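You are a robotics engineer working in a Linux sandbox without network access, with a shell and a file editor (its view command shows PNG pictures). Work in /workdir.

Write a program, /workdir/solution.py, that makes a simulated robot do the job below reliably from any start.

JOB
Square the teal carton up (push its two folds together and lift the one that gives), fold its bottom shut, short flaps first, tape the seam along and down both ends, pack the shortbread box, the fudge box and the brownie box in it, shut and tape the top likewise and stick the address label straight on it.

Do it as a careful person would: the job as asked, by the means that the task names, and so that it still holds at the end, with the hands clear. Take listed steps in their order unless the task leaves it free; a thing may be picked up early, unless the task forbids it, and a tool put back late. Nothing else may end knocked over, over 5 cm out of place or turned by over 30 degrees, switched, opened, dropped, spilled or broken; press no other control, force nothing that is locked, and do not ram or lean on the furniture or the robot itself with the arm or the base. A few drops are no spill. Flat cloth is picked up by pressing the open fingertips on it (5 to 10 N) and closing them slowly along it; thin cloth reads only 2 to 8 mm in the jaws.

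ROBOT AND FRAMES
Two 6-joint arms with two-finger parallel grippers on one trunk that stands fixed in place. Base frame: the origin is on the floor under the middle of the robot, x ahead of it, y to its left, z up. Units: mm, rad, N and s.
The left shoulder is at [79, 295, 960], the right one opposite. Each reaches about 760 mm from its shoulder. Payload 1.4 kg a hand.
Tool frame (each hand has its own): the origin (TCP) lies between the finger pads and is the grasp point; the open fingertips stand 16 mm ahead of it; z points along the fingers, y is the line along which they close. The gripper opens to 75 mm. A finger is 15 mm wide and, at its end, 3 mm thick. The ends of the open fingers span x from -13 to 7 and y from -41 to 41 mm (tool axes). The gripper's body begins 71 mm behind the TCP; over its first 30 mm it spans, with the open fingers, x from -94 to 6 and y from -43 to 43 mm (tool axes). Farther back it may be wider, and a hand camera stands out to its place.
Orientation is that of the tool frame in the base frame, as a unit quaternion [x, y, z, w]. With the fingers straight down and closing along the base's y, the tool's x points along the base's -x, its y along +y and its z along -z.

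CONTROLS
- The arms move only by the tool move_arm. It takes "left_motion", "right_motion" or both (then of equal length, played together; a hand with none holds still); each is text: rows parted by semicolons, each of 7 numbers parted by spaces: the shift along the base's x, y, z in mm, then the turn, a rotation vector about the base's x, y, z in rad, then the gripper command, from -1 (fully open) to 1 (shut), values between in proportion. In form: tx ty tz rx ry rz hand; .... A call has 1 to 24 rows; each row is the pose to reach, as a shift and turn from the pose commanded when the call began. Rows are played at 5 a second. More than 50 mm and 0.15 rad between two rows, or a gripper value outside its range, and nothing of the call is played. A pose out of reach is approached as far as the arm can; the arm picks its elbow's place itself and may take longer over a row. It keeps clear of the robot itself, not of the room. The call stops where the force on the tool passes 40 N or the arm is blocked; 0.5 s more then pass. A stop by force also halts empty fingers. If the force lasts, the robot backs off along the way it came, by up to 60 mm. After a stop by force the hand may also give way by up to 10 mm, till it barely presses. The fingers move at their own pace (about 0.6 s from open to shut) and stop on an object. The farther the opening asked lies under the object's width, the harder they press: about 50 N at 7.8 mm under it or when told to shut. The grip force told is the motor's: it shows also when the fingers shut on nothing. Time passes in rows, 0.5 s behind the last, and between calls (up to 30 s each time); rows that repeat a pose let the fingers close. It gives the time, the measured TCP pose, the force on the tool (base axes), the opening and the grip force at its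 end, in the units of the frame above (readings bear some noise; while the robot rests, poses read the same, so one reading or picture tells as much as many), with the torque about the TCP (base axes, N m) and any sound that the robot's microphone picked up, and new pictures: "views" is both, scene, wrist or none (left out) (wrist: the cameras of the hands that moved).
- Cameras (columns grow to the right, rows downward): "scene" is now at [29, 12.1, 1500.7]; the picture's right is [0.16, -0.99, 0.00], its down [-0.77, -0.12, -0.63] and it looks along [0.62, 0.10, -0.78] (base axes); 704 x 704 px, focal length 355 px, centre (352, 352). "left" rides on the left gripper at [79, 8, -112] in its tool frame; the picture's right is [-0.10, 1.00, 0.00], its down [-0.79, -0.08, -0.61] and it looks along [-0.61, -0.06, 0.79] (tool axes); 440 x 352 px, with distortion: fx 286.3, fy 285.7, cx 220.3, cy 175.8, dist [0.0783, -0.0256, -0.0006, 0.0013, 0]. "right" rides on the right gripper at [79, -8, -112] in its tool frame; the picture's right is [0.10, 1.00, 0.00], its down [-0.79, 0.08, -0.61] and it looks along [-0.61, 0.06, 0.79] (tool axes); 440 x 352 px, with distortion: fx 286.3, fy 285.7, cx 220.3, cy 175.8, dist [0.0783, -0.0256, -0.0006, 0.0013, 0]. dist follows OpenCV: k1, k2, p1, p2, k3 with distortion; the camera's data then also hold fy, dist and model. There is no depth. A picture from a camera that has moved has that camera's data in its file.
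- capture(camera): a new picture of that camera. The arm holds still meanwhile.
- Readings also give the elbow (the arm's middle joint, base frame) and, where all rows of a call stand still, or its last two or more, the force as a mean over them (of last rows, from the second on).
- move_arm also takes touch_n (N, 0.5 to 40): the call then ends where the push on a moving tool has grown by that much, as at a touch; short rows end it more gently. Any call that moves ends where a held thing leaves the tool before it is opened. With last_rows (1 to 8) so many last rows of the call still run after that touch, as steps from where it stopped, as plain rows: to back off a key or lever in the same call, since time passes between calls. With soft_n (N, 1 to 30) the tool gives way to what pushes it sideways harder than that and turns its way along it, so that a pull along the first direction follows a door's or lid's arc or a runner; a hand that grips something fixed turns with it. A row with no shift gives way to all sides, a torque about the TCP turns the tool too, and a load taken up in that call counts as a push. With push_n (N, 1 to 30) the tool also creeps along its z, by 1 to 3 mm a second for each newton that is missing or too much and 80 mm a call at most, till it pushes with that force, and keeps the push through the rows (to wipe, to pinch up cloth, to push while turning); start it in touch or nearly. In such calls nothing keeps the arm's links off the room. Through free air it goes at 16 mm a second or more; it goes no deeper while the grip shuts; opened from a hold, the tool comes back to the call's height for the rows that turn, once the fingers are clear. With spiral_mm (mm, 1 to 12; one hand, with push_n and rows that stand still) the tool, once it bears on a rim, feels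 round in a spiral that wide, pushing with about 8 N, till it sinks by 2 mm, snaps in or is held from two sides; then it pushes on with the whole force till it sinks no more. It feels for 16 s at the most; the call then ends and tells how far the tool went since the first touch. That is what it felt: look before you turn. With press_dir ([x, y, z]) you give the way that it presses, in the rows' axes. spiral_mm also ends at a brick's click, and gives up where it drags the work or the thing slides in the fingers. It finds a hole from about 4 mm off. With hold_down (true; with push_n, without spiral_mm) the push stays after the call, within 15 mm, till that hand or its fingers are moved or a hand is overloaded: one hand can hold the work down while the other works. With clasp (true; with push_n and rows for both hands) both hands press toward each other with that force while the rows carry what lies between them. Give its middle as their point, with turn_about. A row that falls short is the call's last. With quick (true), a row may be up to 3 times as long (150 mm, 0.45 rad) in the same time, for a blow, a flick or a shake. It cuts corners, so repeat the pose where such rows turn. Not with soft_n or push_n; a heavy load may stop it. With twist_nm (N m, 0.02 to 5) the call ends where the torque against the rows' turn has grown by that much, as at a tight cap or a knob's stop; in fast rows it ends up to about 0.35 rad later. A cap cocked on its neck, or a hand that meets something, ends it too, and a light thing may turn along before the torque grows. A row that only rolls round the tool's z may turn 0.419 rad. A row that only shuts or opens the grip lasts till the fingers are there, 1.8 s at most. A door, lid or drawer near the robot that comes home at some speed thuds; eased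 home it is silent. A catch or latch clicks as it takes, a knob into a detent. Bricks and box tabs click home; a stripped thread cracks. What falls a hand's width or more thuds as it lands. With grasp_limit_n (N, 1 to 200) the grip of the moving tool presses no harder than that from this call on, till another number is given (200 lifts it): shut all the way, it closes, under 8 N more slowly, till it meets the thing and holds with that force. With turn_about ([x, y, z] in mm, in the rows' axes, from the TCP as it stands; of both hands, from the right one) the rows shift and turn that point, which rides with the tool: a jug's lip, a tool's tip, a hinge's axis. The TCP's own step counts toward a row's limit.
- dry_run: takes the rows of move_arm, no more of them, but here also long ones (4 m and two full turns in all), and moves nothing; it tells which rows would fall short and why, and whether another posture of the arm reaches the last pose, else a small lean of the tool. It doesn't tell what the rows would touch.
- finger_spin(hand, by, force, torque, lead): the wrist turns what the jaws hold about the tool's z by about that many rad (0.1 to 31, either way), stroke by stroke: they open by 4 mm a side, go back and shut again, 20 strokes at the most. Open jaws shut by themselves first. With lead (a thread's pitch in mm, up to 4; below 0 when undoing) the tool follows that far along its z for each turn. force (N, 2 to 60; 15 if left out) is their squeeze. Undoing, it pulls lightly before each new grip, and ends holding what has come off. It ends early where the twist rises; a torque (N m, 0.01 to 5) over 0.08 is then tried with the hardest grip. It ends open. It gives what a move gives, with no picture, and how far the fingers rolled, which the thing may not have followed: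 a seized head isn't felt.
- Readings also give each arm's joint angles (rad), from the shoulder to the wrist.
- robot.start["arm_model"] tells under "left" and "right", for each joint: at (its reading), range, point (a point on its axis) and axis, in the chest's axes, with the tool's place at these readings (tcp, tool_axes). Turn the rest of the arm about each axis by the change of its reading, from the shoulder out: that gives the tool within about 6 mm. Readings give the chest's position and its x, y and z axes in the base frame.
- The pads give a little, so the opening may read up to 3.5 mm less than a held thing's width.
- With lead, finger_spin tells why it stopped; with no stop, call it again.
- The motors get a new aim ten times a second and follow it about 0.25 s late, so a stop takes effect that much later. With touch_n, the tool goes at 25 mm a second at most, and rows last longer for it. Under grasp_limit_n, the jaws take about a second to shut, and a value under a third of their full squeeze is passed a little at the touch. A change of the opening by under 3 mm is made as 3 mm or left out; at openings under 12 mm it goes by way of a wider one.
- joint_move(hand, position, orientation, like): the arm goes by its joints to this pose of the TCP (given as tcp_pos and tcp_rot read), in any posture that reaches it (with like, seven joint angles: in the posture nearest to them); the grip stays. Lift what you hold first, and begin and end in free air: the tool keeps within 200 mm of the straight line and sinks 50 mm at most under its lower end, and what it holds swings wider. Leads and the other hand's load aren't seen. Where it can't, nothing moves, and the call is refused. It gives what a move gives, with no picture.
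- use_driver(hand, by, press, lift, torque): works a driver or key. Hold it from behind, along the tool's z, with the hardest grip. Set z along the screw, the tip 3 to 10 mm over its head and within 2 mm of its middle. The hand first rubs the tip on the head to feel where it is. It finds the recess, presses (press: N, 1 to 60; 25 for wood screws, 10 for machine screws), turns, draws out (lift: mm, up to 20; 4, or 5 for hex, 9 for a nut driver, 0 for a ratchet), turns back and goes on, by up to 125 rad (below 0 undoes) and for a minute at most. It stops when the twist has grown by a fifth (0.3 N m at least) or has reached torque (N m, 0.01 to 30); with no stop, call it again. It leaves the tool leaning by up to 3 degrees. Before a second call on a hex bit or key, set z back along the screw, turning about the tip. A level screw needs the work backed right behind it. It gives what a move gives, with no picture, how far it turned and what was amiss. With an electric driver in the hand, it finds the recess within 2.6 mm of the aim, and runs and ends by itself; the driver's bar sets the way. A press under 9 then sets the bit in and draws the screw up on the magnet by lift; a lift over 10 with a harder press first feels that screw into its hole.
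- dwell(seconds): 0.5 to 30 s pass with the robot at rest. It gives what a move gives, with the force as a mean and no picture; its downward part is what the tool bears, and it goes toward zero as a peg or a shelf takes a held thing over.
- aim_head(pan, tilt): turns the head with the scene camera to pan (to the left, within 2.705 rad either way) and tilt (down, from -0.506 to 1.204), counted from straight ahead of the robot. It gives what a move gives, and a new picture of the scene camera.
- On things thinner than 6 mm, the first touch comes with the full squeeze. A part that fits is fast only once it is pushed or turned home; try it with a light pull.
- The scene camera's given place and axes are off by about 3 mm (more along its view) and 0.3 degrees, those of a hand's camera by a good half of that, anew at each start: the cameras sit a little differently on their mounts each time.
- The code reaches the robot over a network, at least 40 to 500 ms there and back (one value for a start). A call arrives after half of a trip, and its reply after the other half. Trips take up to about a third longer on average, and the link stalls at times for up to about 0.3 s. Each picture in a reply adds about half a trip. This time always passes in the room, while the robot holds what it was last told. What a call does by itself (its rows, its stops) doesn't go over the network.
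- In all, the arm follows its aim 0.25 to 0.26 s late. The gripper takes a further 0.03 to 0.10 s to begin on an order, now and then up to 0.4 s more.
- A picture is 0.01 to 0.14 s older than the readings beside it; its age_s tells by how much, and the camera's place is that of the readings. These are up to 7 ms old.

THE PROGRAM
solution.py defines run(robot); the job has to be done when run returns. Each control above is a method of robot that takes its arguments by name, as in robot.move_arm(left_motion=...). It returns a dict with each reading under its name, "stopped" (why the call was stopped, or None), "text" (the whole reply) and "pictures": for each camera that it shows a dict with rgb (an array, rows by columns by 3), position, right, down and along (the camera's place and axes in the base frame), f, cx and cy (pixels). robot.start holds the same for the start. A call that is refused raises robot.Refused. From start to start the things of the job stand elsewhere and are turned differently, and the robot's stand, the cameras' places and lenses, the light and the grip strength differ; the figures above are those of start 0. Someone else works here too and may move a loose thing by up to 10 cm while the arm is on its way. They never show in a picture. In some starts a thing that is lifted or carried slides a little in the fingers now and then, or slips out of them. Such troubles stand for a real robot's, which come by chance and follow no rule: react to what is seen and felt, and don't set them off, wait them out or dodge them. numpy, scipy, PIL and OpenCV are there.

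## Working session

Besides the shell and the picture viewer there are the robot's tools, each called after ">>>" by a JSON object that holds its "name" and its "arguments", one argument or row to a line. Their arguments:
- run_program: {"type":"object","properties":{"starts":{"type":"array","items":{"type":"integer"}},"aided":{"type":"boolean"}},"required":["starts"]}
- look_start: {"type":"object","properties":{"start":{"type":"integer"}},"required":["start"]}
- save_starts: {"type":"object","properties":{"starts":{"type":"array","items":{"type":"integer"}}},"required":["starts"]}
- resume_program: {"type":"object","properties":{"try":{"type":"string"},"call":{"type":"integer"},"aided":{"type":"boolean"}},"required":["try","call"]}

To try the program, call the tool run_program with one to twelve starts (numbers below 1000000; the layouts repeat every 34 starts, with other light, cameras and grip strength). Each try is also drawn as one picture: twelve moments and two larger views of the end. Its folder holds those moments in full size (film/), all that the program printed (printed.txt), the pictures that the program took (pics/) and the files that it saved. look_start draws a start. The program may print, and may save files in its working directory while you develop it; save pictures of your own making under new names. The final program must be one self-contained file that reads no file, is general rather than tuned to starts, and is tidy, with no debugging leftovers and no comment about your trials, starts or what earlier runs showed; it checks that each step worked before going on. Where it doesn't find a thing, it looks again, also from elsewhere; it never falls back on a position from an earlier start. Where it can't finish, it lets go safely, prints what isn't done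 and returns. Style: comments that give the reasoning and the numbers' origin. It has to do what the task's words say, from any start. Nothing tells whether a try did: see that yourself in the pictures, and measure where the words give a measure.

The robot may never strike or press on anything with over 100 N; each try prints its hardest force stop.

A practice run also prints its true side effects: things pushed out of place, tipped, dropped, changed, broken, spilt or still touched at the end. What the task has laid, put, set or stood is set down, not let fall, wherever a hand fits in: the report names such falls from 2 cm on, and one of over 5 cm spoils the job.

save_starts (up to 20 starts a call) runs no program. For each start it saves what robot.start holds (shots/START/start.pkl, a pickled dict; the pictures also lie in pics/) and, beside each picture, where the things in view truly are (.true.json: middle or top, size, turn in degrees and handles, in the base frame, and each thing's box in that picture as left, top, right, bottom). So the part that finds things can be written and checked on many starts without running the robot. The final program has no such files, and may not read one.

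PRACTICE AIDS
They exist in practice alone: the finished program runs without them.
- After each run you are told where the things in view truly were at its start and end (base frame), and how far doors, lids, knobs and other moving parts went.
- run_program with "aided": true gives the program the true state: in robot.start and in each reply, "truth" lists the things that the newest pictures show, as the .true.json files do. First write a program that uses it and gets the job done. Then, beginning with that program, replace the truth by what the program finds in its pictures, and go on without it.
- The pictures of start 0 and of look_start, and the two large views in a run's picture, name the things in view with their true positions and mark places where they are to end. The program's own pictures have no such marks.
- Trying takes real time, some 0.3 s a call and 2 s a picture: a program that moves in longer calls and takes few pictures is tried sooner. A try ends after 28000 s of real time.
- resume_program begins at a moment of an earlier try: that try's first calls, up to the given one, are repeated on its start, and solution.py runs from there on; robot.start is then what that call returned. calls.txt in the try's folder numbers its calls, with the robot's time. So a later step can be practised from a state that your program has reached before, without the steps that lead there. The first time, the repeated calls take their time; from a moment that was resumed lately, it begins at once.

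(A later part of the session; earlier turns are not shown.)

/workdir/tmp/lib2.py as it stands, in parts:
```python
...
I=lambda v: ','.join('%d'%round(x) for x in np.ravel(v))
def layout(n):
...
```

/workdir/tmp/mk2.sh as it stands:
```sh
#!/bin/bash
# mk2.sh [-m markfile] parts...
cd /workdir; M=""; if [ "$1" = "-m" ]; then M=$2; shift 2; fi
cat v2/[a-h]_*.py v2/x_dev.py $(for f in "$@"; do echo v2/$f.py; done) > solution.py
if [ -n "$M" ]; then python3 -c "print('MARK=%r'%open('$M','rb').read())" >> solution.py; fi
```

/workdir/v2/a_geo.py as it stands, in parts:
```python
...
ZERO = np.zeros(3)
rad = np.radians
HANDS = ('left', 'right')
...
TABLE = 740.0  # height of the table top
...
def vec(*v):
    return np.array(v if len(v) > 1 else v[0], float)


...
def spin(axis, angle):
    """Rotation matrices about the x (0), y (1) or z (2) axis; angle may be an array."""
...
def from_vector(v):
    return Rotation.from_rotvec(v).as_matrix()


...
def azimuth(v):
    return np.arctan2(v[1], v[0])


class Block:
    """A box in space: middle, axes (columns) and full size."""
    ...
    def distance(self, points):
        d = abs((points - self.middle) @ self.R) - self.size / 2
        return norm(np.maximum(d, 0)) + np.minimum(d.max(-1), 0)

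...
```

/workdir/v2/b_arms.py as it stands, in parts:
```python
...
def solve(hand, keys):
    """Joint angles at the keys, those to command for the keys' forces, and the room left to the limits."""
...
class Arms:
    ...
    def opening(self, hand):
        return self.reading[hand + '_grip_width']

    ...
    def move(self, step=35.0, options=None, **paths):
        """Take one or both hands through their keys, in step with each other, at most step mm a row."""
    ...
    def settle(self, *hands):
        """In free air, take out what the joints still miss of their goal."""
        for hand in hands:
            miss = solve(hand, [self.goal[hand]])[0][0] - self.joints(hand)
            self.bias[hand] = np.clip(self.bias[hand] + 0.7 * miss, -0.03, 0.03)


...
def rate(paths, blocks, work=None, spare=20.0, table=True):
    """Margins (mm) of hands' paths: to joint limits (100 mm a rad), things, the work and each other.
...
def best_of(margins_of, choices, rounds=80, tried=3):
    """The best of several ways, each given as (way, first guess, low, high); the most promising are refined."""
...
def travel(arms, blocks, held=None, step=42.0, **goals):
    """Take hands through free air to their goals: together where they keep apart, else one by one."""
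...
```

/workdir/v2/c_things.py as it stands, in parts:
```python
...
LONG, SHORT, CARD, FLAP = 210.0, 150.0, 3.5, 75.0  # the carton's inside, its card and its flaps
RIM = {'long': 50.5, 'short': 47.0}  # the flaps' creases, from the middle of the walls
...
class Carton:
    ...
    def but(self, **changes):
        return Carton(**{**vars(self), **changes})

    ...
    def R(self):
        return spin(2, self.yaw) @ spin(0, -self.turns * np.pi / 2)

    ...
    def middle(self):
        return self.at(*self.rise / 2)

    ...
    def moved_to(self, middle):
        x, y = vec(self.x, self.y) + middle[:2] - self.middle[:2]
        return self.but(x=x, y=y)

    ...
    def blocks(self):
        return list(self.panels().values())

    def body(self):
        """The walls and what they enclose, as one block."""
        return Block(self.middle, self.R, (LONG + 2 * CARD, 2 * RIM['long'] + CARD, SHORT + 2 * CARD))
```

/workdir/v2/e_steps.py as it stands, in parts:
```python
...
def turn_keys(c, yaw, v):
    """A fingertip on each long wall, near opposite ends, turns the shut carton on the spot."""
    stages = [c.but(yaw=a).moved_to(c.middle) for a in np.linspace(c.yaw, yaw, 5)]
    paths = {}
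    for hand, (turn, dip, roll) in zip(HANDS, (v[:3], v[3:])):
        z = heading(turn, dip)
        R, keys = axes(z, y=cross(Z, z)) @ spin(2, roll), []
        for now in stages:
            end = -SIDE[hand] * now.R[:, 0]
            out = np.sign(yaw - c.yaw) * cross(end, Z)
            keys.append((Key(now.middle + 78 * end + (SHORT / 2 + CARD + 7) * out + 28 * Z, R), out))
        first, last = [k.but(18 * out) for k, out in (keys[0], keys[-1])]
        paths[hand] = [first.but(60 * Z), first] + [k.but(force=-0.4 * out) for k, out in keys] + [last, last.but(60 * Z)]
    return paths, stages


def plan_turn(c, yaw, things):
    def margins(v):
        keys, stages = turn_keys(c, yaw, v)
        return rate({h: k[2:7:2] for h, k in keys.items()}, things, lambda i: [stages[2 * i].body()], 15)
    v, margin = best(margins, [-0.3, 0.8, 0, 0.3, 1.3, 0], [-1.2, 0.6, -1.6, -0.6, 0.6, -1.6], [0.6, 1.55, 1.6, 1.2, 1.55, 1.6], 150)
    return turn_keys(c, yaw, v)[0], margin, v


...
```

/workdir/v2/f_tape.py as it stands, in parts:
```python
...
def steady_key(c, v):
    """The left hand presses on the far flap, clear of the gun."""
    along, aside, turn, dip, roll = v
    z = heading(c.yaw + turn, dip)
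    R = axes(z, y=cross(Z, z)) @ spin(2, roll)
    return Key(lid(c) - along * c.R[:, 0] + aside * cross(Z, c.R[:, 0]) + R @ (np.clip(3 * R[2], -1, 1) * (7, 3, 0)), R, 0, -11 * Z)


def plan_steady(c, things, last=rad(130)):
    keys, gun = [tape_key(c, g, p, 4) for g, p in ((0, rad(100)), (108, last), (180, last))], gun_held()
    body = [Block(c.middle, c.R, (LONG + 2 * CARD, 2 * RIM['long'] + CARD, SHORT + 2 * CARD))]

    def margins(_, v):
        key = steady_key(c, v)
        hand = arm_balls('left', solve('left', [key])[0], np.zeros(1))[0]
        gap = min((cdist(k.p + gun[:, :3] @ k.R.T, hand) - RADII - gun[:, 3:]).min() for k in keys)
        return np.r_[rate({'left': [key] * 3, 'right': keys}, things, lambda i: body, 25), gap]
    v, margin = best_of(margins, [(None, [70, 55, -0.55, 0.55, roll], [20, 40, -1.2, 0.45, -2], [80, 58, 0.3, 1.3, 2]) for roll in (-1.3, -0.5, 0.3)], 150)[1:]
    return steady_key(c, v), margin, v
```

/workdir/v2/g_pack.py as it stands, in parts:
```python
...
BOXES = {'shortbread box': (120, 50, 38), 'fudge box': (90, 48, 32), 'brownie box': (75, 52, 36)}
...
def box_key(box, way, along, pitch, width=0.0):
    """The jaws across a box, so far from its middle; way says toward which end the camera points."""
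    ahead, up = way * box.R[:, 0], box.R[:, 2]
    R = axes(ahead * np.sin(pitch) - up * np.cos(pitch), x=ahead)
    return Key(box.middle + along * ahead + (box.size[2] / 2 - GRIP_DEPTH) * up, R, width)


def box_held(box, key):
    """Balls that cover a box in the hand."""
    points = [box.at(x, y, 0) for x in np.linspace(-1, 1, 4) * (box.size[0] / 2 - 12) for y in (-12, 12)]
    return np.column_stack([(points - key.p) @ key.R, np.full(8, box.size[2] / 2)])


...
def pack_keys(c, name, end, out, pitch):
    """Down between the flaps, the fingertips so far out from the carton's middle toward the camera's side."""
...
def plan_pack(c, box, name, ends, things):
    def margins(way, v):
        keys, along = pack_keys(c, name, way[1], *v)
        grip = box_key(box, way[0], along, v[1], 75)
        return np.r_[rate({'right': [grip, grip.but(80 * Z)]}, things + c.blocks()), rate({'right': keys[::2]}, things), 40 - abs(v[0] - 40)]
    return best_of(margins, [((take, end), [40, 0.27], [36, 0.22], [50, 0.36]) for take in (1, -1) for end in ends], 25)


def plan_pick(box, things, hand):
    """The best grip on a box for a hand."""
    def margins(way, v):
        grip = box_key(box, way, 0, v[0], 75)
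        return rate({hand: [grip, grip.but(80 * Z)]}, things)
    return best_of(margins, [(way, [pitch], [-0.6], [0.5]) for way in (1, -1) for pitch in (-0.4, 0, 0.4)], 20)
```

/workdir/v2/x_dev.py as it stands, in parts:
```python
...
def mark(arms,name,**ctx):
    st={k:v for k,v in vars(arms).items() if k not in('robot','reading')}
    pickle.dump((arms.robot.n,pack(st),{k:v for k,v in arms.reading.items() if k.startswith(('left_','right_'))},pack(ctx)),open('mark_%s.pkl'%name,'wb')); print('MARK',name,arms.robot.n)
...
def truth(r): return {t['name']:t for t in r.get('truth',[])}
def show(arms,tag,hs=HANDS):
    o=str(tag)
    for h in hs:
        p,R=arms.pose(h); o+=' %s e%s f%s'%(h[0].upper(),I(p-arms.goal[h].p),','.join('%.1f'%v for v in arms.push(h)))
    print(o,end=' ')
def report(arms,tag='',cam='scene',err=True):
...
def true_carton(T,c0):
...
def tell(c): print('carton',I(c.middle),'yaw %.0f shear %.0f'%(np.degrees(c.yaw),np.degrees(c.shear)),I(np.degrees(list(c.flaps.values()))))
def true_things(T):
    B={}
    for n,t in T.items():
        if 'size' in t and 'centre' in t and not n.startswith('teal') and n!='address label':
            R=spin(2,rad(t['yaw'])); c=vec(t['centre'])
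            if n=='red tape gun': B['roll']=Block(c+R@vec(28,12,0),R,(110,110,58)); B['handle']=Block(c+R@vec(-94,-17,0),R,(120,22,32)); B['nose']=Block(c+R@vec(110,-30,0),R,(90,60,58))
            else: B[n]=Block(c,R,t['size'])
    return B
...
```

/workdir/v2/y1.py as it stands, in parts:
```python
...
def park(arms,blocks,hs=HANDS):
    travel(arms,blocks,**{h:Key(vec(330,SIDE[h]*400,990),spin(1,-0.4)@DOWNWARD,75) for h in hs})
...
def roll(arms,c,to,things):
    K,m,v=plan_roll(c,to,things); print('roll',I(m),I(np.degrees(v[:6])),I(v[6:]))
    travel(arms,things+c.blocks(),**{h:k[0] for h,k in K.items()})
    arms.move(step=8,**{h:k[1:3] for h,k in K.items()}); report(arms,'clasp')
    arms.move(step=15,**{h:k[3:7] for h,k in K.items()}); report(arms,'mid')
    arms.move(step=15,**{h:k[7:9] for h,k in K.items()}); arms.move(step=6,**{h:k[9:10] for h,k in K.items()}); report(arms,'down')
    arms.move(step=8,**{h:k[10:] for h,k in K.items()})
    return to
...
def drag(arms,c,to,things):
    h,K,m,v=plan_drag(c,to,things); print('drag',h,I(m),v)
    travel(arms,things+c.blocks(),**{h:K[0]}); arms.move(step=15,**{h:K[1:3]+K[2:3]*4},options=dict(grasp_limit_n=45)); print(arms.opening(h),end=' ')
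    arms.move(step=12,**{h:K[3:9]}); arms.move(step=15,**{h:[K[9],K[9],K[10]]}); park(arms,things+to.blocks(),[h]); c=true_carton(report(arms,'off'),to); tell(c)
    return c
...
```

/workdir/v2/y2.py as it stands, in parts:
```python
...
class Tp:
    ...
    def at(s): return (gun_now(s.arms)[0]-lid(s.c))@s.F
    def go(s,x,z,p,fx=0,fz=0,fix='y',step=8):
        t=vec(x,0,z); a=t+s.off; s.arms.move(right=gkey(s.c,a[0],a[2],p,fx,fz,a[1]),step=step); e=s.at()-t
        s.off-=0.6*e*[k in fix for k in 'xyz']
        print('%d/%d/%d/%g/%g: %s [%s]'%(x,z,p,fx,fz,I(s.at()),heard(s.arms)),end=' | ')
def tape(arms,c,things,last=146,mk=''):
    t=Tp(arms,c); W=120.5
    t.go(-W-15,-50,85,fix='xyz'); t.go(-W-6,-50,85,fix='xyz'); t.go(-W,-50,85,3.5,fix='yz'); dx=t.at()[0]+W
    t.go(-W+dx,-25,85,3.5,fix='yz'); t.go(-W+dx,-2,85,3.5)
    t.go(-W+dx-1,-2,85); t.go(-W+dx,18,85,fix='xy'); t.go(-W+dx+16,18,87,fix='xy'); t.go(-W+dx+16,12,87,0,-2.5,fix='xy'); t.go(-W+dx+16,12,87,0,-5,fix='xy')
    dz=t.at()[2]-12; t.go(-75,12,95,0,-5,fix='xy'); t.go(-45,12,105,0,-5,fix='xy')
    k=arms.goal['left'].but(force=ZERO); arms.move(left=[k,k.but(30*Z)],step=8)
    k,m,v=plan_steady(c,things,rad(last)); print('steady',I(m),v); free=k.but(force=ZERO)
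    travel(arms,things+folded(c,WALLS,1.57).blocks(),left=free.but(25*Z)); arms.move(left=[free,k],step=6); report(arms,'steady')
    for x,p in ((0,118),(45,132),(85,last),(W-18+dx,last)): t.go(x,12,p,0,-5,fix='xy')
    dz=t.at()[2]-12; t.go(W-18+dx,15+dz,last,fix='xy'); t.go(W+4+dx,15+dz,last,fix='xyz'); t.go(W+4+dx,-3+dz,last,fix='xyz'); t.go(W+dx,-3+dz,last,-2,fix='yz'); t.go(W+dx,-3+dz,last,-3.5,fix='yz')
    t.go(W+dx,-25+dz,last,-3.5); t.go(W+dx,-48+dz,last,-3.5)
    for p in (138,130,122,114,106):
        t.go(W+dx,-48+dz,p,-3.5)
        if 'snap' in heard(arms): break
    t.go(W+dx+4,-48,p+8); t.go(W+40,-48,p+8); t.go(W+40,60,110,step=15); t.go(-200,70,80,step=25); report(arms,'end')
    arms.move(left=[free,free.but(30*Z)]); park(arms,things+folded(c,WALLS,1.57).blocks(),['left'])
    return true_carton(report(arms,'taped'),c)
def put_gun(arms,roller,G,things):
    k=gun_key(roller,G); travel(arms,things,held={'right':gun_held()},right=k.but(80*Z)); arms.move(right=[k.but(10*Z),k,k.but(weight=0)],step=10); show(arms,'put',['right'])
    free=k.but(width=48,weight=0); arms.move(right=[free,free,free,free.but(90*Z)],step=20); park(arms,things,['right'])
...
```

```bash
cd /workdir; cat > tmp/st6.py <<'E'
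exec(open('/workdir/tmp/lib2.py').read())
def gk(box,way,along,pitch,skew,lean):
    k=box_key(box,way,along,pitch,75); k.p[2]=TABLE+max(box.size[2]-16,37*abs(np.sin(lean))+8)
    return k.but(R=spin(2,skew)@from_vector(lean*box.R[:,0])@k.R)
def pp(box,things,S,L):
    def margins(way,v):
        g=gk(box,way[1],*v); return rate({way[0]:[g,g.but(35*Z)]},things,table=False)
    return best_of(margins,[((h,w),[-15*np.sign(p),p,s,l],[-18,-0.9,-S,-L],[18,0.8,S,L]) for h in HANDS for w in(1,-1) for p in(-0.8,0,0.7) for s in(-S,S) for l in(-L,L)],40,2)
for n in range(34):
    C,B=layout(n); o=[]
    for name in ('brownie box','fudge box'):
      others=[b for k,b in B.items() if k!=name]
      for S,L in ((0.001,0.001),(0.1,0.12),(0.2,0.26),(0.26,0.35))[:4 if name[0]=='b' else 2]:
        w,v,m=pp(B[name],others,S,L); o.append('%s%d'%(w[0][0],m.min()))
        if m.min()>20: break
      o.append(I(v[1:2]*57)+';')
    print(n,I(B['brownie box'].middle[:2]),' '.join(o))
E
time python3 tmp/st6.py
```

```text
0 649,81 l37 -46; l36 10;
1 663,-52 l-94 l-38 r17 r40 -46; r42 -46;
2 611,-57 l23 -51; l26 -33;
3 560,-170 r-3 r25 6; l41 -27;
4 599,20 r-15 r18 r41 -46; l36 -39;
5 689,-85 l-123 l-68 r-38 r5 -51; r57 -46;
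6 660,-120 r-101 r-26 r40 -46; l37 -18;
7 660,-170 r-106 r-29 r40 -46; l41 -46;
8 710,-120 r-185 r-110 r-33 r9 -51; l42 -27;
9 560,-70 r-2 r31 -51; l51 -33;
10 470,0 r35 -27; l32 46;
11 558,38 r-6 r28 -51; l55 0;
12 703,-229 r-170 r-92 r-12 r32 -51; r29 -33;
13 560,-170 r-3 r25 6; l33 -27;
14 610,-120 r-18 r27 -51; l35 -8;
15 705,-151 r-159 r-81 r-5 r36 -51; l41 -27;
16 595,-134 r12 r53 -46; l17 l21 0;
17 596,-51 r-14 r20 -51; l41 40;
18 604,-12 r-10 r39 -51; l42 -27;
19 660,-20 r-103 r-35 r31 -51; r67 -46;
20 550,-100 l10 l36 -51; l51 12;
21 555,-104 r13 r40 -46; r9 r19 -51;
22 599,-75 r-2 r28 -51; r55 -46;
23 699,-109 l-126 l-77 l-38 r-22 -51; l37 -46;
24 641,-105 l-80 r-15 r53 -46; l48 -22;
25 610,-120 r-18 r27 -51; l26 -8;
26 602,-61 l13 l40 -51; r33 -51;
27 660,-120 r-101 r-26 r40 -46; l18 r24 1;
28 604,-102 r-22 r5 r39 -46; r26 -27;
29 555,-64 l-10 r4 r39 0; r40 -46;
30 702,16 l-131 l-66 l-15 l-8 -49; l21 13;
31 650,-241 r-81 r-4 r43 -46; r36 -51;
32 645,-66 l-50 l-20 r34 -51; l25 -11;
33 557,11 r17 r48 -46; r39 -33;
real	0m6.198s
user	0m6.258s
sys	0m0.032s
```

```bash
cd /workdir; python3 - <<'E'
s=open('v2/g_pack.py').read()
a=s.index('def plan_pick')
s=s[:a]+'''def pick_key(box, way, along, pitch, skew, lean):
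    """A far box is taken a little askew and leaning; it turns into the jaws as they shut."""
    key = box_key(box, way, along, pitch, 75)
    key.p[2] = max(key.p[2], TABLE + 8 + 37 * abs(np.sin(lean)))
    return key.but(R=spin(2, skew) @ from_vector(lean * box.R[:, 0]) @ key.R)


def plan_pick(box, things):
    """The best grip on a box, as nearly square as reach allows."""
    def margins(way, v):
        grip = pick_key(box, way[1], *v)
        return np.r_[rate({way[0]: [grip, grip.but(35 * Z)]}, things, table=False), 45 - 15 * abs(v[1])]
    for skew, lean in ((0, 0), (0.1, 0.12), (0.2, 0.26)):
        choices = [((hand, way), [-15 * pitch, pitch, s, t], [-18, -0.9, -skew, -lean], [18, 0.7, skew, lean])
                   for hand in HANDS for way in (1, -1) for pitch in (-0.8, -0.3, 0.3, 0.7) for s in {-skew, skew} for t in {-lean, lean}]
        plan = best_of(margins, choices, 40, 2)
        if plan[2].min() > 15:
            break
    return plan


def plan_spot(box, hand, grip, things, edge, keep_clear):
    """Where to put a box down so that the right hand can take it from there for packing."""
    spots = [Block((x, y, box.middle[2]), spin(2, yaw), box.size) for x in np.arange(edge + 50, 600, 30)
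             for y in range(-420, 330, 30) for yaw in rad(np.arange(0, 360, 30))]
    middles = vec([spot.middle for spot in spots])
    ends = middles + np.multiply.outer((-1, 0, 1), vec([spot.R[:, 0] for spot in spots]) * (box.size[0] / 2 - 26))
    room = np.min([b.distance(ends).min(0) for b in things + keep_clear] + [ends[..., 0].min(0) - edge + 10], 0) - 37

    def reach(hand, *grip):
        keys = [box_key(spot, *grip) for spot in spots]
        return 100 * solve(hand, keys)[2]
    packing = np.maximum(reach('right', 1, 0, 0.27), reach('right', -1, 0, 0.27))
    rough = np.minimum(np.minimum(room, reach(hand, *grip)), 40) + 0.5 * np.clip(packing, -40, 30)

    def worth(i):
        put = box_key(spots[i], *grip, 75)
        takes = [rate({'right': [box_key(spots[i], way, 0, 0.27, 75)]}, things + keep_clear[:1]).min() for way in (1, -1)]
        return min(room[i], rate({hand: [put, put.but(60 * Z)]}, things).min(), 30) + 0.5 * np.clip(max(takes), -40, 25)
    i = max(np.argsort(-rough)[:60], key=worth)
    return spots[i], worth(i)
'''
open('v2/g_pack.py','w').write(s)
E
cat >> v2/y2.py <<'E'
def turn(arms,c,yaw,things):
    K,m,v=plan_turn(c,yaw,things); print('turn',I(m),v)
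    travel(arms,things+c.blocks(),**{h:k[0] for h,k in K.items()}); arms.move(step=15,**{h:k[1] for h,k in K.items()})
    arms.move(step=8,**{h:k[2:8] for h,k in K.items()}); arms.move(**{h:k[8] for h,k in K.items()})
    to=c.but(yaw=yaw).moved_to(c.middle); park(arms,things+to.blocks()); c=true_carton(report(arms,'turned'),to); tell(c); return c
def others(B,*names): return [b for n,b in B.items() if n not in names]
def grab(arms,hand,grip,box,things):
    travel(arms,things+[box],**{hand:grip.but(45*Z)}); arms.settle(hand); arms.move(step=10,**{hand:grip}); arms.move(**{hand:[grip.but(width=0)]*6},options=dict(grasp_limit_n=15))
    print('grab %.1f'%arms.opening(hand),end=' '); arms.move(step=12,**{hand:grip.but(40*Z,width=0,weight=1.0,centre=ZERO)}); show(arms,'lifted',[hand])
def relay(arms,c,B,name,edge,keep):
    box=B[name]; things=others(B,name)+c.blocks(); (hand,way),v,m=plan_pick(box,things); spot,w=plan_spot(box,hand,(way,*v[:2]),things,edge,keep)
    print('relay',name,hand,way,v,I(m),I(spot.middle),'%d %d'%(np.degrees(azimuth(spot.R[:,0])),w))
    grab(arms,hand,pick_key(box,way,*v),box,things); put=box_key(spot,way,*v[:2]).but(weight=1.0)
    travel(arms,things,held={hand:box_held(spot,put)},**{hand:put.but(50*Z)}); arms.move(step=8,**{hand:[put,put.but(weight=0,force=-1*Z)]}); show(arms,'put',[hand])
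    k=put.but(weight=0,width=75); arms.move(**{hand:[k]*4+[k.but(60*Z)]},step=15); park(arms,things+[spot],[hand]); t=report(arms).get(name); print(t and (I(t['centre']),t['yaw']))
    B.update(true_things(truth(arms.reading)))
def pack_box(arms,c,B,name,ends):
    box=B[name]; things=others(B,name); (take,end),v,m=plan_pack(c,box,name,ends,things); print('pack',name,take,end,v,I(m))
    if m.min()<8: return None
    K,along=pack_keys(c,name,end,*v); K=[k.but(weight=1.0) for k in K]; grip=box_key(box,take,along,v[1],75)
    grab(arms,'right',grip,box,things+c.blocks()); travel(arms,things+c.blocks(),held={'right':box_held(box,grip)},right=K[0]); arms.settle('right')
    for k in K[1:]: arms.move(step=10,right=k); show(arms,'',['right'])
    arms.robot.capture(camera='right'); w=box.size[1]+7
    arms.move(step=12,right=[K[-1].but(weight=0,width=w)]*4); arms.move(step=12,right=[k.but(weight=0,width=w) for k in K[-2::-1]]); park(arms,things+c.blocks(),['right'])
    T=report(arms,'packed'); del B[name]
    for n in BOXES:
        if n in T and n not in B: print('  ',n,I((vec(T[n]['centre'])-c.middle)@spin(2,c.yaw)),T[n]['yaw'],T[n].get('tilt'))
    return end
E
python3 - <<'E'
s=open('/workdir/v2/y2.py').read()
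s=s.replace("""t.go(W+dx,-3+dz,last,-2,fix='yz'); t.go(W+dx,-3+dz,last,-3.5,fix='yz')
    t.go(W+dx,-25+dz,last,-3.5); t.go(W+dx,-48+dz,last,-3.5)
    for p in (138,130,122,114,106):
        t.go(W+dx,-48+dz,p,-3.5)""","""t.go(W+dx,-3+dz,last,-2.5,fix='yz'); dx=t.at()[0]-W; t.go(W+dx,-3+dz,last,-4,fix='yz')
    t.go(W+dx,-25+dz,last,-4); t.go(W+dx,-48+dz,last,-4)
    for p in (138,130,122,114,106):
        t.go(W+dx,-48+dz,p,-4)""").replace("t.go(W+dx+4,-48,p+8)","t.go(W+dx+10,-48,p+8)")
open('/workdir/v2/y2.py','w').write(s)
s=open('/workdir/v2/f_tape.py').read().replace("R, 0, -11 * Z)","R, 0, -13 * Z)").replace("    body = [Block(c.middle, c.R, (LONG + 2 * CARD, 2 * RIM['long'] + CARD, SHORT + 2 * CARD))]\n","    body = [c.body()]\n")
open('/workdir/v2/f_tape.py','w').write(s)
E
cat > v2/r7.py <<'E'
def main(arms,ctx):
    things=ctx['things']; c=ctx['c']
    c=tape(arms,c,things); put_gun(arms,ctx['roller'],ctx['G'],things+c.blocks()); T=report(arms,'gun down'); B=true_things(truth(arms.robot.start)); B.update(true_things(T)); things+=[B[n] for n in('roll','handle','nose')]
    mark(arms,'taped',c=c,things=things)
    c=turn(arms,c,rad(-103),things)
    for i in (2,3):
        to=c.but(turns=i,yaw=rad(-103)).moved_to(vec(480,-130,0)); roll(arms,c,to,things); park(arms,things+to.blocks()); c=true_carton(report(arms,'rolled'),to); tell(c)
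    c=drag(arms,c,c.but(yaw=rad(-56)).moved_to(vec(480,-140,0)),things); mark(arms,'upright',c=c,things=things)
E
tmp/mk2.sh -m runs/060_start24/mark_gun.pkl y1 y2 r7; python3 tmp/fake2.py 24 2>&1 | tail -12 | cut -c1-200
```

```text
-135/-50/85/0/0: -159,-23,-10 [] | -126/-50/85/0/0: -134,-10,-35 [] | -120/-50/85/3.5/0: -68,9,-57 [] | -68/-25/85/3.5/0: -14,6,-28 [] | -68/-2/85/3.5/0: -17,-2,6 [] | -69/-2/85/0/0: -70,-13,16 [] | -
. steady 0/12/118/0/-5: 8,5,-17 [] | 45/12/132/0/-5: 51,1,-26 [] | 85/12/146/0/-5: 93,-8,-19 [] | 154/12/146/0/-5: 160,-1,-23 [] | 154/-20/146/0/0: 146,-8,-30 [] | 176/-20/146/0/0: 177,0,-29 [] | 176/
turn 92,37,159,15,122,29,111,182,4,122,33 [-0.31  0.63 -0.37  0.07  1.3   1.6 ]
TROUBLE a pose is out of the right arm's reach [1169, 1387, 1357, 501, 313, 293]

sim 93 s, cpu 1 s
```

```bash
cd /workdir; python3 - <<'E'
s=open('v2/e_steps.py').read()
s=s.replace("return rate({h: k[2:7:2] for h, k in keys.items()}, things, lambda i: [stages[2 * i].body()], 15)","return rate({h: k[::2] for h, k in keys.items()}, things, lambda i: [stages[min(max(2 * i - 2, 0), 4)].body()], 15)")
s=s.replace("[first.but(60 * Z), first]","[first.but(50 * Z), first]").replace("[last, last.but(60 * Z)]","[last, last.but(50 * Z)]")
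open('v2/e_steps.py','w').write(s)
E
tmp/mk2.sh -m runs/060_start24/mark_gun.pkl y1 y2 r7; python3 tmp/fake2.py 24 2>&1 | tail -12 | cut -c1-200
```

```text
. steady 0/12/118/0/-5: 8,5,-17 [] | 45/12/132/0/-5: 51,1,-26 [] | 85/12/146/0/-5: 93,-8,-19 [] | 154/12/146/0/-5: 160,-1,-23 [] | 154/-20/146/0/0: 146,-8,-30 [] | 176/-20/146/0/0: 177,0,-29 [] | 176/
turn 89,36,157,13,122,29,109,180,2,122,35 [-0.42  0.6  -0.47  0.2   1.15  1.57]
. turned carton 475,-122,866 yaw -103 shear 90 90,91,90,93,1,0,2,0
roll 36,53,58,43,102,29,36,61,32,104,162 9,25,30,21,28,56 -27,-11
. clasp . mid . down . rolled carton 480,-130,818 yaw -103 shear 90 90,91,90,93,1,0,2,0
roll 23,18,21,42,100,23,9,27,28,105,164 12,31,31,28,45,50 -15,-10
. clasp . mid . down . rolled carton 480,-130,792 yaw -103 shear 90 90,91,90,93,1,0,2,0
drag right 14,100,189,58,125 [ 0.75 -0.07]
3.2 . off carton 480,-140,792 yaw -56 shear 90 90,91,90,93,1,0,2,0
MARK upright 217

sim 181 s, cpu 4 s
```

```bash
cd /workdir && ls && wc -l v2/* && cat v2/r7.py
```

```text
__pycache__
pics
runs
shots
solution.py
src
start0
tmp
v2
  195 v2/a_geo.py
  317 v2/b_arms.py
   78 v2/c_things.py
  324 v2/e_steps.py
   82 v2/f_tape.py
   93 v2/g_pack.py
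    5 v2/r1.py
   17 v2/r2.py
    6 v2/r3.py
   11 v2/r4.py
   20 v2/r5.py
   12 v2/r6.py
    8 v2/r7.py
   83 v2/x_dev.py
  130 v2/y1.py
   80 v2/y2.py
 1461 total
def main(arms,ctx):
    things=ctx['things']; c=ctx['c']
    c=tape(arms,c,things); put_gun(arms,ctx['roller'],ctx['G'],things+c.blocks()); T=report(arms,'gun down'); B=true_things(truth(arms.robot.start)); B.update(true_things(T)); things+=[B[n] for n in('roll','handle','nose')]
    mark(arms,'taped',c=c,things=things)
    c=turn(arms,c,rad(-103),things)
    for i in (2,3):
        to=c.but(turns=i,yaw=rad(-103)).moved_to(vec(480,-130,0)); roll(arms,c,to,things); park(arms,things+to.blocks()); c=true_carton(report(arms,'rolled'),to); tell(c)
    c=drag(arms,c,c.but(yaw=rad(-56)).moved_to(vec(480,-140,0)),things); mark(arms,'upright',c=c,things=things)
```

```bash
cd /workdir && cat v2/y2.py
```

```text
def get_ready(arms,c,things):
    get_gun(arms,c,things); gshow(arms,c,'lifted')
    travel(arms,things+c.blocks(),held={'right':gun_held()},right=tape_key(c,-175,rad(80),0,50))
    K=[seam_key(c,60,rad(50),0,rad(a)) for a in (40,52,64,76,90)]
    travel(arms,things+c.blocks(),left=K[0].but(40*Z,force=ZERO)); arms.move(left=K[0].but(force=ZERO),step=10)
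    arms.move(left=K,step=8); c=true_carton(report(arms,'90'),c); tell(c)
    gshow(arms,c,'ready'); arms.robot.capture(camera='left')
    return c
class Tp:
    def __init__(s,arms,c): s.arms=arms; s.c=c; s.off=np.zeros(3); s.F=axes(Z,x=-c.R[:,0])
    def at(s): return (gun_now(s.arms)[0]-lid(s.c))@s.F
    def go(s,x,z,p,fx=0,fz=0,fix='y',step=8):
        t=vec(x,0,z); a=t+s.off; s.arms.move(right=gkey(s.c,a[0],a[2],p,fx,fz,a[1]),step=step); e=s.at()-t
        s.off-=0.6*e*[k in fix for k in 'xyz']
        print('%d/%d/%d/%g/%g: %s [%s]'%(x,z,p,fx,fz,I(s.at()),heard(s.arms)),end=' | ')
def tape(arms,c,things,last=146,mk=''):
    t=Tp(arms,c); W=120.5
    t.go(-W-15,-50,85,fix='xyz'); t.go(-W-6,-50,85,fix='xyz'); t.go(-W,-50,85,3.5,fix='yz'); dx=t.at()[0]+W
    t.go(-W+dx,-25,85,3.5,fix='yz'); t.go(-W+dx,-2,85,3.5)
    t.go(-W+dx-1,-2,85); t.go(-W+dx,18,85,fix='xy'); t.go(-W+dx+16,18,87,fix='xy'); t.go(-W+dx+16,12,87,0,-2.5,fix='xy'); t.go(-W+dx+16,12,87,0,-5,fix='xy')
    dz=t.at()[2]-12; t.go(-75,12,95,0,-5,fix='xy'); t.go(-45,12,105,0,-5,fix='xy')
    k=arms.goal['left'].but(force=ZERO); arms.move(left=[k,k.but(30*Z)],step=8)
    k,m,v=plan_steady(c,things,rad(last)); print('steady',I(m),v); free=k.but(force=ZERO)
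    travel(arms,things+folded(c,WALLS,1.57).blocks(),left=free.but(25*Z)); arms.move(left=[free,k],step=6); report(arms,'steady')
    for x,p in ((0,118),(45,132),(85,last),(W-18+dx,last)): t.go(x,12,p,0,-5,fix='xy')
    dz=t.at()[2]-12; t.go(W-18+dx,15+dz,last,fix='xy'); t.go(W+4+dx,15+dz,last,fix='xyz'); t.go(W+4+dx,-3+dz,last,fix='xyz'); t.go(W+dx,-3+dz,last,-2.5,fix='yz'); dx=t.at()[0]-W; t.go(W+dx,-3+dz,last,-4,fix='yz')
    t.go(W+dx,-25+dz,last,-4); t.go(W+dx,-48+dz,last,-4)
    for p in (138,130,122,114,106):
        t.go(W+dx,-48+dz,p,-4)
        if 'snap' in heard(arms): break
    t.go(W+dx+10,-48,p+8); t.go(W+40,-48,p+8); t.go(W+40,60,110,step=15); t.go(-200,70,80,step=25); report(arms,'end')
    arms.move(left=[free,free.but(30*Z)]); park(arms,things+folded(c,WALLS,1.57).blocks(),['left'])
    return true_carton(report(arms,'taped'),c)
def put_gun(arms,roller,G,things):
    k=gun_key(roller,G); travel(arms,things,held={'right':gun_held()},right=k.but(80*Z)); arms.move(right=[k.but(10*Z),k,k.but(weight=0)],step=10); show(arms,'put',['right'])
    free=k.but(width=48,weight=0); arms.move(right=[free,free,free,free.but(90*Z)],step=20); park(arms,things,['right'])
def fold_short(arms,c,things):
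    v,m=plan_short(c,things); print('short',I(m),v)
    travel(arms,things+c.blocks(),**{h:short_key(c,h,0,0,v) for h in HANDS})
    push={h:SHORT_NM*1000/LEVER for h in HANDS}; aim={h:rad(42) for h in HANDS}; lever={h:LEVER for h in HANDS}
    arms.move(step=10,**{h:[short_key(c,h,rad(24),0,v),short_key(c,h,aim[h],0.8*push[h],v)] for h in HANDS})
    for i in range(20):
        S={h:short_state(c,h,arms.pose(h)[0]) for h in HANDS}; now={h:S[h][0] for h in HANDS}; mean=sum(now.values())/2
        T=truth(arms.robot.capture(camera='scene')) if i%2==0 else {}
        print(' '.join('%d/%d/%.1f'%(np.degrees(S[h][0]),S[h][1],push[h]) for h in HANDS),[int(t['now']) for n,t in T.items() if n.endswith('flap') and ('left' in n or 'right' in n) and t['now']>9],end=' | ')
        if min(now.values())>OVERBENT-rad(5): break
        if mean<rad(60): now={h:mean for h in HANDS}
        for h in HANDS:
            push[h]=np.clip(push[h]+4*(aim[h]-now[h])*(i>0),2,9); aim[h]=min(now[h]+rad(13),OVERBENT); lever[h]=np.clip(lever[h]+0.5*(LEVER-S[h][1]),42,75)
        arms.move(step=10,**{h:short_key(c,h,aim[h],push[h],v,lever[h]) for h in HANDS})
    arms.wait(8); report(arms,'dwelt')
    arms.move(step=20,**{h:[short_key(c,h,rad(a),0,v) for a in (125,100,70)]+[short_key(c,h,rad(70),0,v).but(70*Z)] for h in HANDS}); report(arms,'off')
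def turn(arms,c,yaw,things):
    K,m,v=plan_turn(c,yaw,things); print('turn',I(m),v)
    travel(arms,things+c.blocks(),**{h:k[0] for h,k in K.items()}); arms.move(step=15,**{h:k[1] for h,k in K.items()})
    arms.move(step=8,**{h:k[2:8] for h,k in K.items()}); arms.move(**{h:k[8] for h,k in K.items()})
    to=c.but(yaw=yaw).moved_to(c.middle); park(arms,things+to.blocks()); c=true_carton(report(arms,'turned'),to); tell(c); return c
def others(B,*names): return [b for n,b in B.items() if n not in names]
def grab(arms,hand,grip,box,things):
    travel(arms,things+[box],**{hand:grip.but(45*Z)}); arms.settle(hand); arms.move(step=10,**{hand:grip}); arms.move(**{hand:[grip.but(width=0)]*6},options=dict(grasp_limit_n=15))
    print('grab %.1f'%arms.opening(hand),end=' '); arms.move(step=12,**{hand:grip.but(40*Z,width=0,weight=1.0,centre=ZERO)}); show(arms,'lifted',[hand])
def relay(arms,c,B,name,edge,keep):
    box=B[name]; things=others(B,name)+c.blocks(); (hand,way),v,m=plan_pick(box,things); spot,w=plan_spot(box,hand,(way,*v[:2]),things,edge,keep)
    print('relay',name,hand,way,v,I(m),I(spot.middle),'%d %d'%(np.degrees(azimuth(spot.R[:,0])),w))
    grab(arms,hand,pick_key(box,way,*v),box,things); put=box_key(spot,way,*v[:2]).but(weight=1.0)
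    travel(arms,things,held={hand:box_held(spot,put)},**{hand:put.but(50*Z)}); arms.move(step=8,**{hand:[put,put.but(weight=0,force=-1*Z)]}); show(arms,'put',[hand])
    k=put.but(weight=0,width=75); arms.move(**{hand:[k]*4+[k.but(60*Z)]},step=15); park(arms,things+[spot],[hand]); t=report(arms).get(name); print(t and (I(t['centre']),t['yaw']))
    B.update(true_things(truth(arms.reading)))
def pack_box(arms,c,B,name,ends):
    box=B[name]; things=others(B,name); (take,end),v,m=plan_pack(c,box,name,ends,things); print('pack',name,take,end,v,I(m))
    if m.min()<8: return None
    K,along=pack_keys(c,name,end,*v); K=[k.but(weight=1.0) for k in K]; grip=box_key(box,take,along,v[1],75)
    grab(arms,'right',grip,box,things+c.blocks()); travel(arms,things+c.blocks(),held={'right':box_held(box,grip)},right=K[0]); arms.settle('right')
    for k in K[1:]: arms.move(step=10,right=k); show(arms,'',['right'])
    arms.robot.capture(camera='right'); w=box.size[1]+7
    arms.move(step=12,right=[K[-1].but(weight=0,width=w)]*4); arms.move(step=12,right=[k.but(weight=0,width=w) for k in K[-2::-1]]); park(arms,things+c.blocks(),['right'])
    T=report(arms,'packed'); del B[name]
    for n in BOXES:
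        if n in T and n not in B: print('  ',n,I((vec(T[n]['centre'])-c.middle)@spin(2,c.yaw)),T[n]['yaw'],T[n].get('tilt'))
    return end
```

>>> {"name": "resume_program", "arguments": {
  "try": "060_start24",
  "call": 134,
  "aided": true
}}

```text
start 24: the program ran to its end; ended at 438 s after 62 calls; force stops 0; side effects: none; picture: runs/061_start24/film.png
truly, at the start (base frame, mm): teal carton middle [475.0, -55.0, 742.0], turned -90.0 degrees; shortbread box middle [335.0, 226.0, 759.0], turned 105.0 degrees; teal carton inside top [430.0, -55.0, 818.0], turned -90.0 degrees; fudge box middle [483.0, 241.0, 756.0], turned 157.0 degrees; brownie box middle [641.0, -105.0, 758.0], turned -86.0 degrees; address label middle [593.0, 195.0, 815.0], turned -90.0 degrees; teal carton back bottom flap middle [386.0, -205.0, 751.0], turned to 0.0 degrees (shut 90.0, open 0.0); teal carton front bottom flap middle [386.0, -55.0, 742.0], turned to 0.0 degrees (shut 90.0, open 0.0); teal carton left bottom flap middle [390.0, -25.0, 748.0], turned to 0.0 degrees (shut 90.0, open 0.0); teal carton back wall middle [475.0, -205.0, 751.0], turned to 178.0 degrees (shut 90.0, open 0.0); swirl lollipop middle [448.0, 408.0, 779.0], turned -90.0 degrees; peppermint stick middle [401.0, 408.0, 772.0], turned 0.0 degrees; teal carton left wall middle [475.0, -25.0, 748.0], turned to 2.0 degrees (shut 90.0, open 0.0); teal carton back top flap middle [564.0, -205.0, 751.0], turned to 0.0 degrees (shut 90.0, open 0.0); green-dotted tree biscuit middle [555.0, 386.0, 783.0], turned 0.0 degrees; label feeder middle [631.0, 195.0, 777.0], turned -90.0 degrees
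truly, at the end (base frame, mm): teal carton middle [454.0, -123.0, 866.0], turned 79.0 degrees; teal carton inside top [379.0, -108.0, 911.0], turned 79.0 degrees; brownie box middle [643.0, -105.0, 758.0], turned -89.0 degrees; teal carton left wall middle [358.0, -212.0, 866.0], turned to 89.7 degrees (shut 90.0, open 0.0); teal carton left bottom flap middle [365.0, -175.0, 912.0], turned to 92.3 degrees (shut 90.0, open 0.0); teal carton left top flap middle [358.0, -212.0, 782.0], turned to 0.1 degrees (shut 90.0, open 0.0); red tape gun middle [511.0, -436.0, 769.0], turned 64.0 degrees; teal carton front bottom flap middle [417.0, -115.0, 917.0], turned to 90.3 degrees (shut 90.0, open 0.0); teal carton back bottom flap middle [341.0, -100.0, 917.0], turned to 90.3 degrees (shut 90.0, open 0.0); teal carton back wall middle [304.0, -92.0, 866.0], turned to 90.3 degrees (shut 90.0, open 0.0); teal carton right bottom flap middle [392.0, -40.0, 913.0], turned to 90.0 degrees (shut 90.0, open 0.0); teal carton front top flap middle [454.0, -123.0, 778.0], turned to 0.5 degrees (shut 90.0, open 0.0); teal carton right wall middle [400.0, -3.0, 866.0], turned to 89.7 degrees (shut 90.0, open 0.0)
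truly, parts that move: teal carton back bottom flap turns from 90 (shut) to 0 (open) degrees: 0 at the start, -31.9 to 90.5 on the way, 90.3 at the end; teal carton front bottom flap turns from 90 (shut) to 0 (open) degrees: 0 at the start, -2 to 90.4 on the way, 90.3 at the end; teal carton left bottom flap turns from 90 (shut) to 0 (open) degrees: 0 at the start, -0.7 to 153.6 on the way, 92.3 at the end; teal carton back wall turns from 90 (shut) to 0 (open) degrees: 178 at the start, 87 to 178 on the way, 90.3 at the end; teal carton left wall turns from 90 (shut) to 0 (open) degrees: 2 at the start, 2 to 93 on the way, 89.7 at the end; teal carton back top flap turns from 90 (shut) to 0 (open) degrees: 0 at the start, -0.5 to 1.5 on the way, 1.4 at the end; teal carton right bottom flap turns from 90 (shut) to 0 (open) degrees: -0.1 at the start, -0.1 to 133.7 on the way, 90 at the end; teal carton right wall turns from 90 (shut) to 0 (open) degrees: 88 at the start, 85.9 to 93 on the way, 89.7 at the end
-135/-50/85/0/0: -139,-3,-50 [] | -126/-50/85/0/0: -127,-1,-50 [] | -120/-50/85/3.5/0: -124,0,-48 [rip] | -123/-25/85/3.5/0: -123,3,-28 [rip] | -123/-2/85/3.5/0: -123,1,-5 [] | -124/-2/85/0/0: -128,-1,-3 [] | -123/18/85/0/0: -124,0,17 [] | -107/18/87/0/0: -107,-3,20 [] | -107/12/87/0/-2.5: -107,-1,13 [rip] | -107/12/87/0/-5: -109,-2,12 [] | -75/12/95/0/-5: -79,2,14 [rip] | -45/12/105/0/-5: -44,1,15 [rip] | steady 55,105,165,28,40,64,28,204,109,94,45,31 [80.   58.   -0.74  0.47 -0.35]
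steady L e-1,3,-7 f0.0,-0.5,-12.6 R e1,-1,3 f-0.8,-0.2,-0.4 # bbf=90 fbf=90 lbf=92 lw=89 rbf=91 | 535,-74,866 y130 t90
0/12/118/0/-5: 3,1,18 [rip, rip] | 45/12/132/0/-5: 46,0,18 [rip, rip] | 85/12/146/0/-5: 86,2,19 [rip, rip] | 99/12/146/0/-5: 97,1,18 [] | 99/21/146/0/0: 98,2,25 [] | 121/21/146/0/0: 123,-4,23 [] | 121/3/146/0/0: 124,0,6 [] | 117/3/146/-2.5/0: 111,7,5 [rip] | 110/3/146/-4/0: 110,-2,4 [] | 110/-18/146/-4/0: 110,-2,-16 [rip] | 110/-41/146/-4/0: 110,-2,-38 [rip] | 110/-41/138/-4/0: 109,0,-43 [] | 110/-41/130/-4/0: 110,-1,-43 [snap] | 120/-48/138/0/0: 122,0,-51 [] | 160/-48/138/0/0: 163,-2,-49 [] | 160/60/110/0/0: 163,-2,59 [] | -200/70/80/0/0: -202,2,70 [] | end L e0,3,-7 f0.2,-0.9,-13.2 R e0,0,4 f-0.0,0.1,4.2 # bbf=90 fbf=90 lbf=92 lw=89 rbf=91 | 536,-74,866 y130 t90
taped L e3,0,2 f0.3,0.2,-1.4 R e0,0,5 f-0.0,0.1,4.2 # lbf=92 lw=89 | 536,-74,866 y130 t90
put R e1,-3,0 f-0.4,0.4,0.0 gun down L e1,-1,1 f0.5,0.3,-1.4 R e1,-1,0 f-0.1,0.3,0.1 # bbf=90 lbf=92 lw=89 | 536,-74,866 y130 t90
MARK taped 177
turn 91,39,152,12,122,27,109,180,2,122,28 [-0.49  0.6  -0.24  0.05  1.15  1.58]
turned L e-1,1,-1 f-0.3,-0.2,1.0 R e-1,0,1 f0.7,-0.2,-1.5 # bbf=90 lbf=92 lw=89 | 540,-148,866 y75 t90
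carton 466,-128,866 yaw -105 shear 90 90,91,90,93,1,0,2,0
roll 35,52,55,44,103,27,31,54,33,105,164 11,25,27,23,25,53 -30,-15
clasp L e-1,0,2 f-1.6,-5.6,-1.4 R e-4,1,0 f2.1,6.5,-0.6 # bbf=90 fbf=90 lbf=92 lw=89 rbf=90 | 540,-147,866 y74 t90
mid L e-1,-1,0 f-1.0,-5.7,0.3 R e-2,1,-1 f1.9,5.7,-0.0 # bbf=90 fbf=90 lbf=92 lw=89 rbf=90 | 456,-123,866 y76 t90
down L e-1,-2,3 f-1.9,-4.7,0.2 R e-1,0,-2 f1.2,5.5,0.5 # bbf=90 fbf=90 lbf=92 lw=89 rbf=90 | 454,-123,866 y79 t90
rolled L e-1,2,0 f0.2,-0.3,-0.2 R e1,-1,0 f-0.0,0.2,0.0 # bbf=90 fbf=90 lbf=92 lw=89 | 454,-123,866 y79 t90
carton 425,-134,818 yaw 39 shear 90 90,92,90,93,1,0,2,0
roll -321,-34,-14,41,106,-337,-43,-13,-23,100,-28 40,25,28,40,60,35 15,19
TROUBLE a pose is out of the left arm's reach [1169, 1389, 1228, 510, 313, 293]
```

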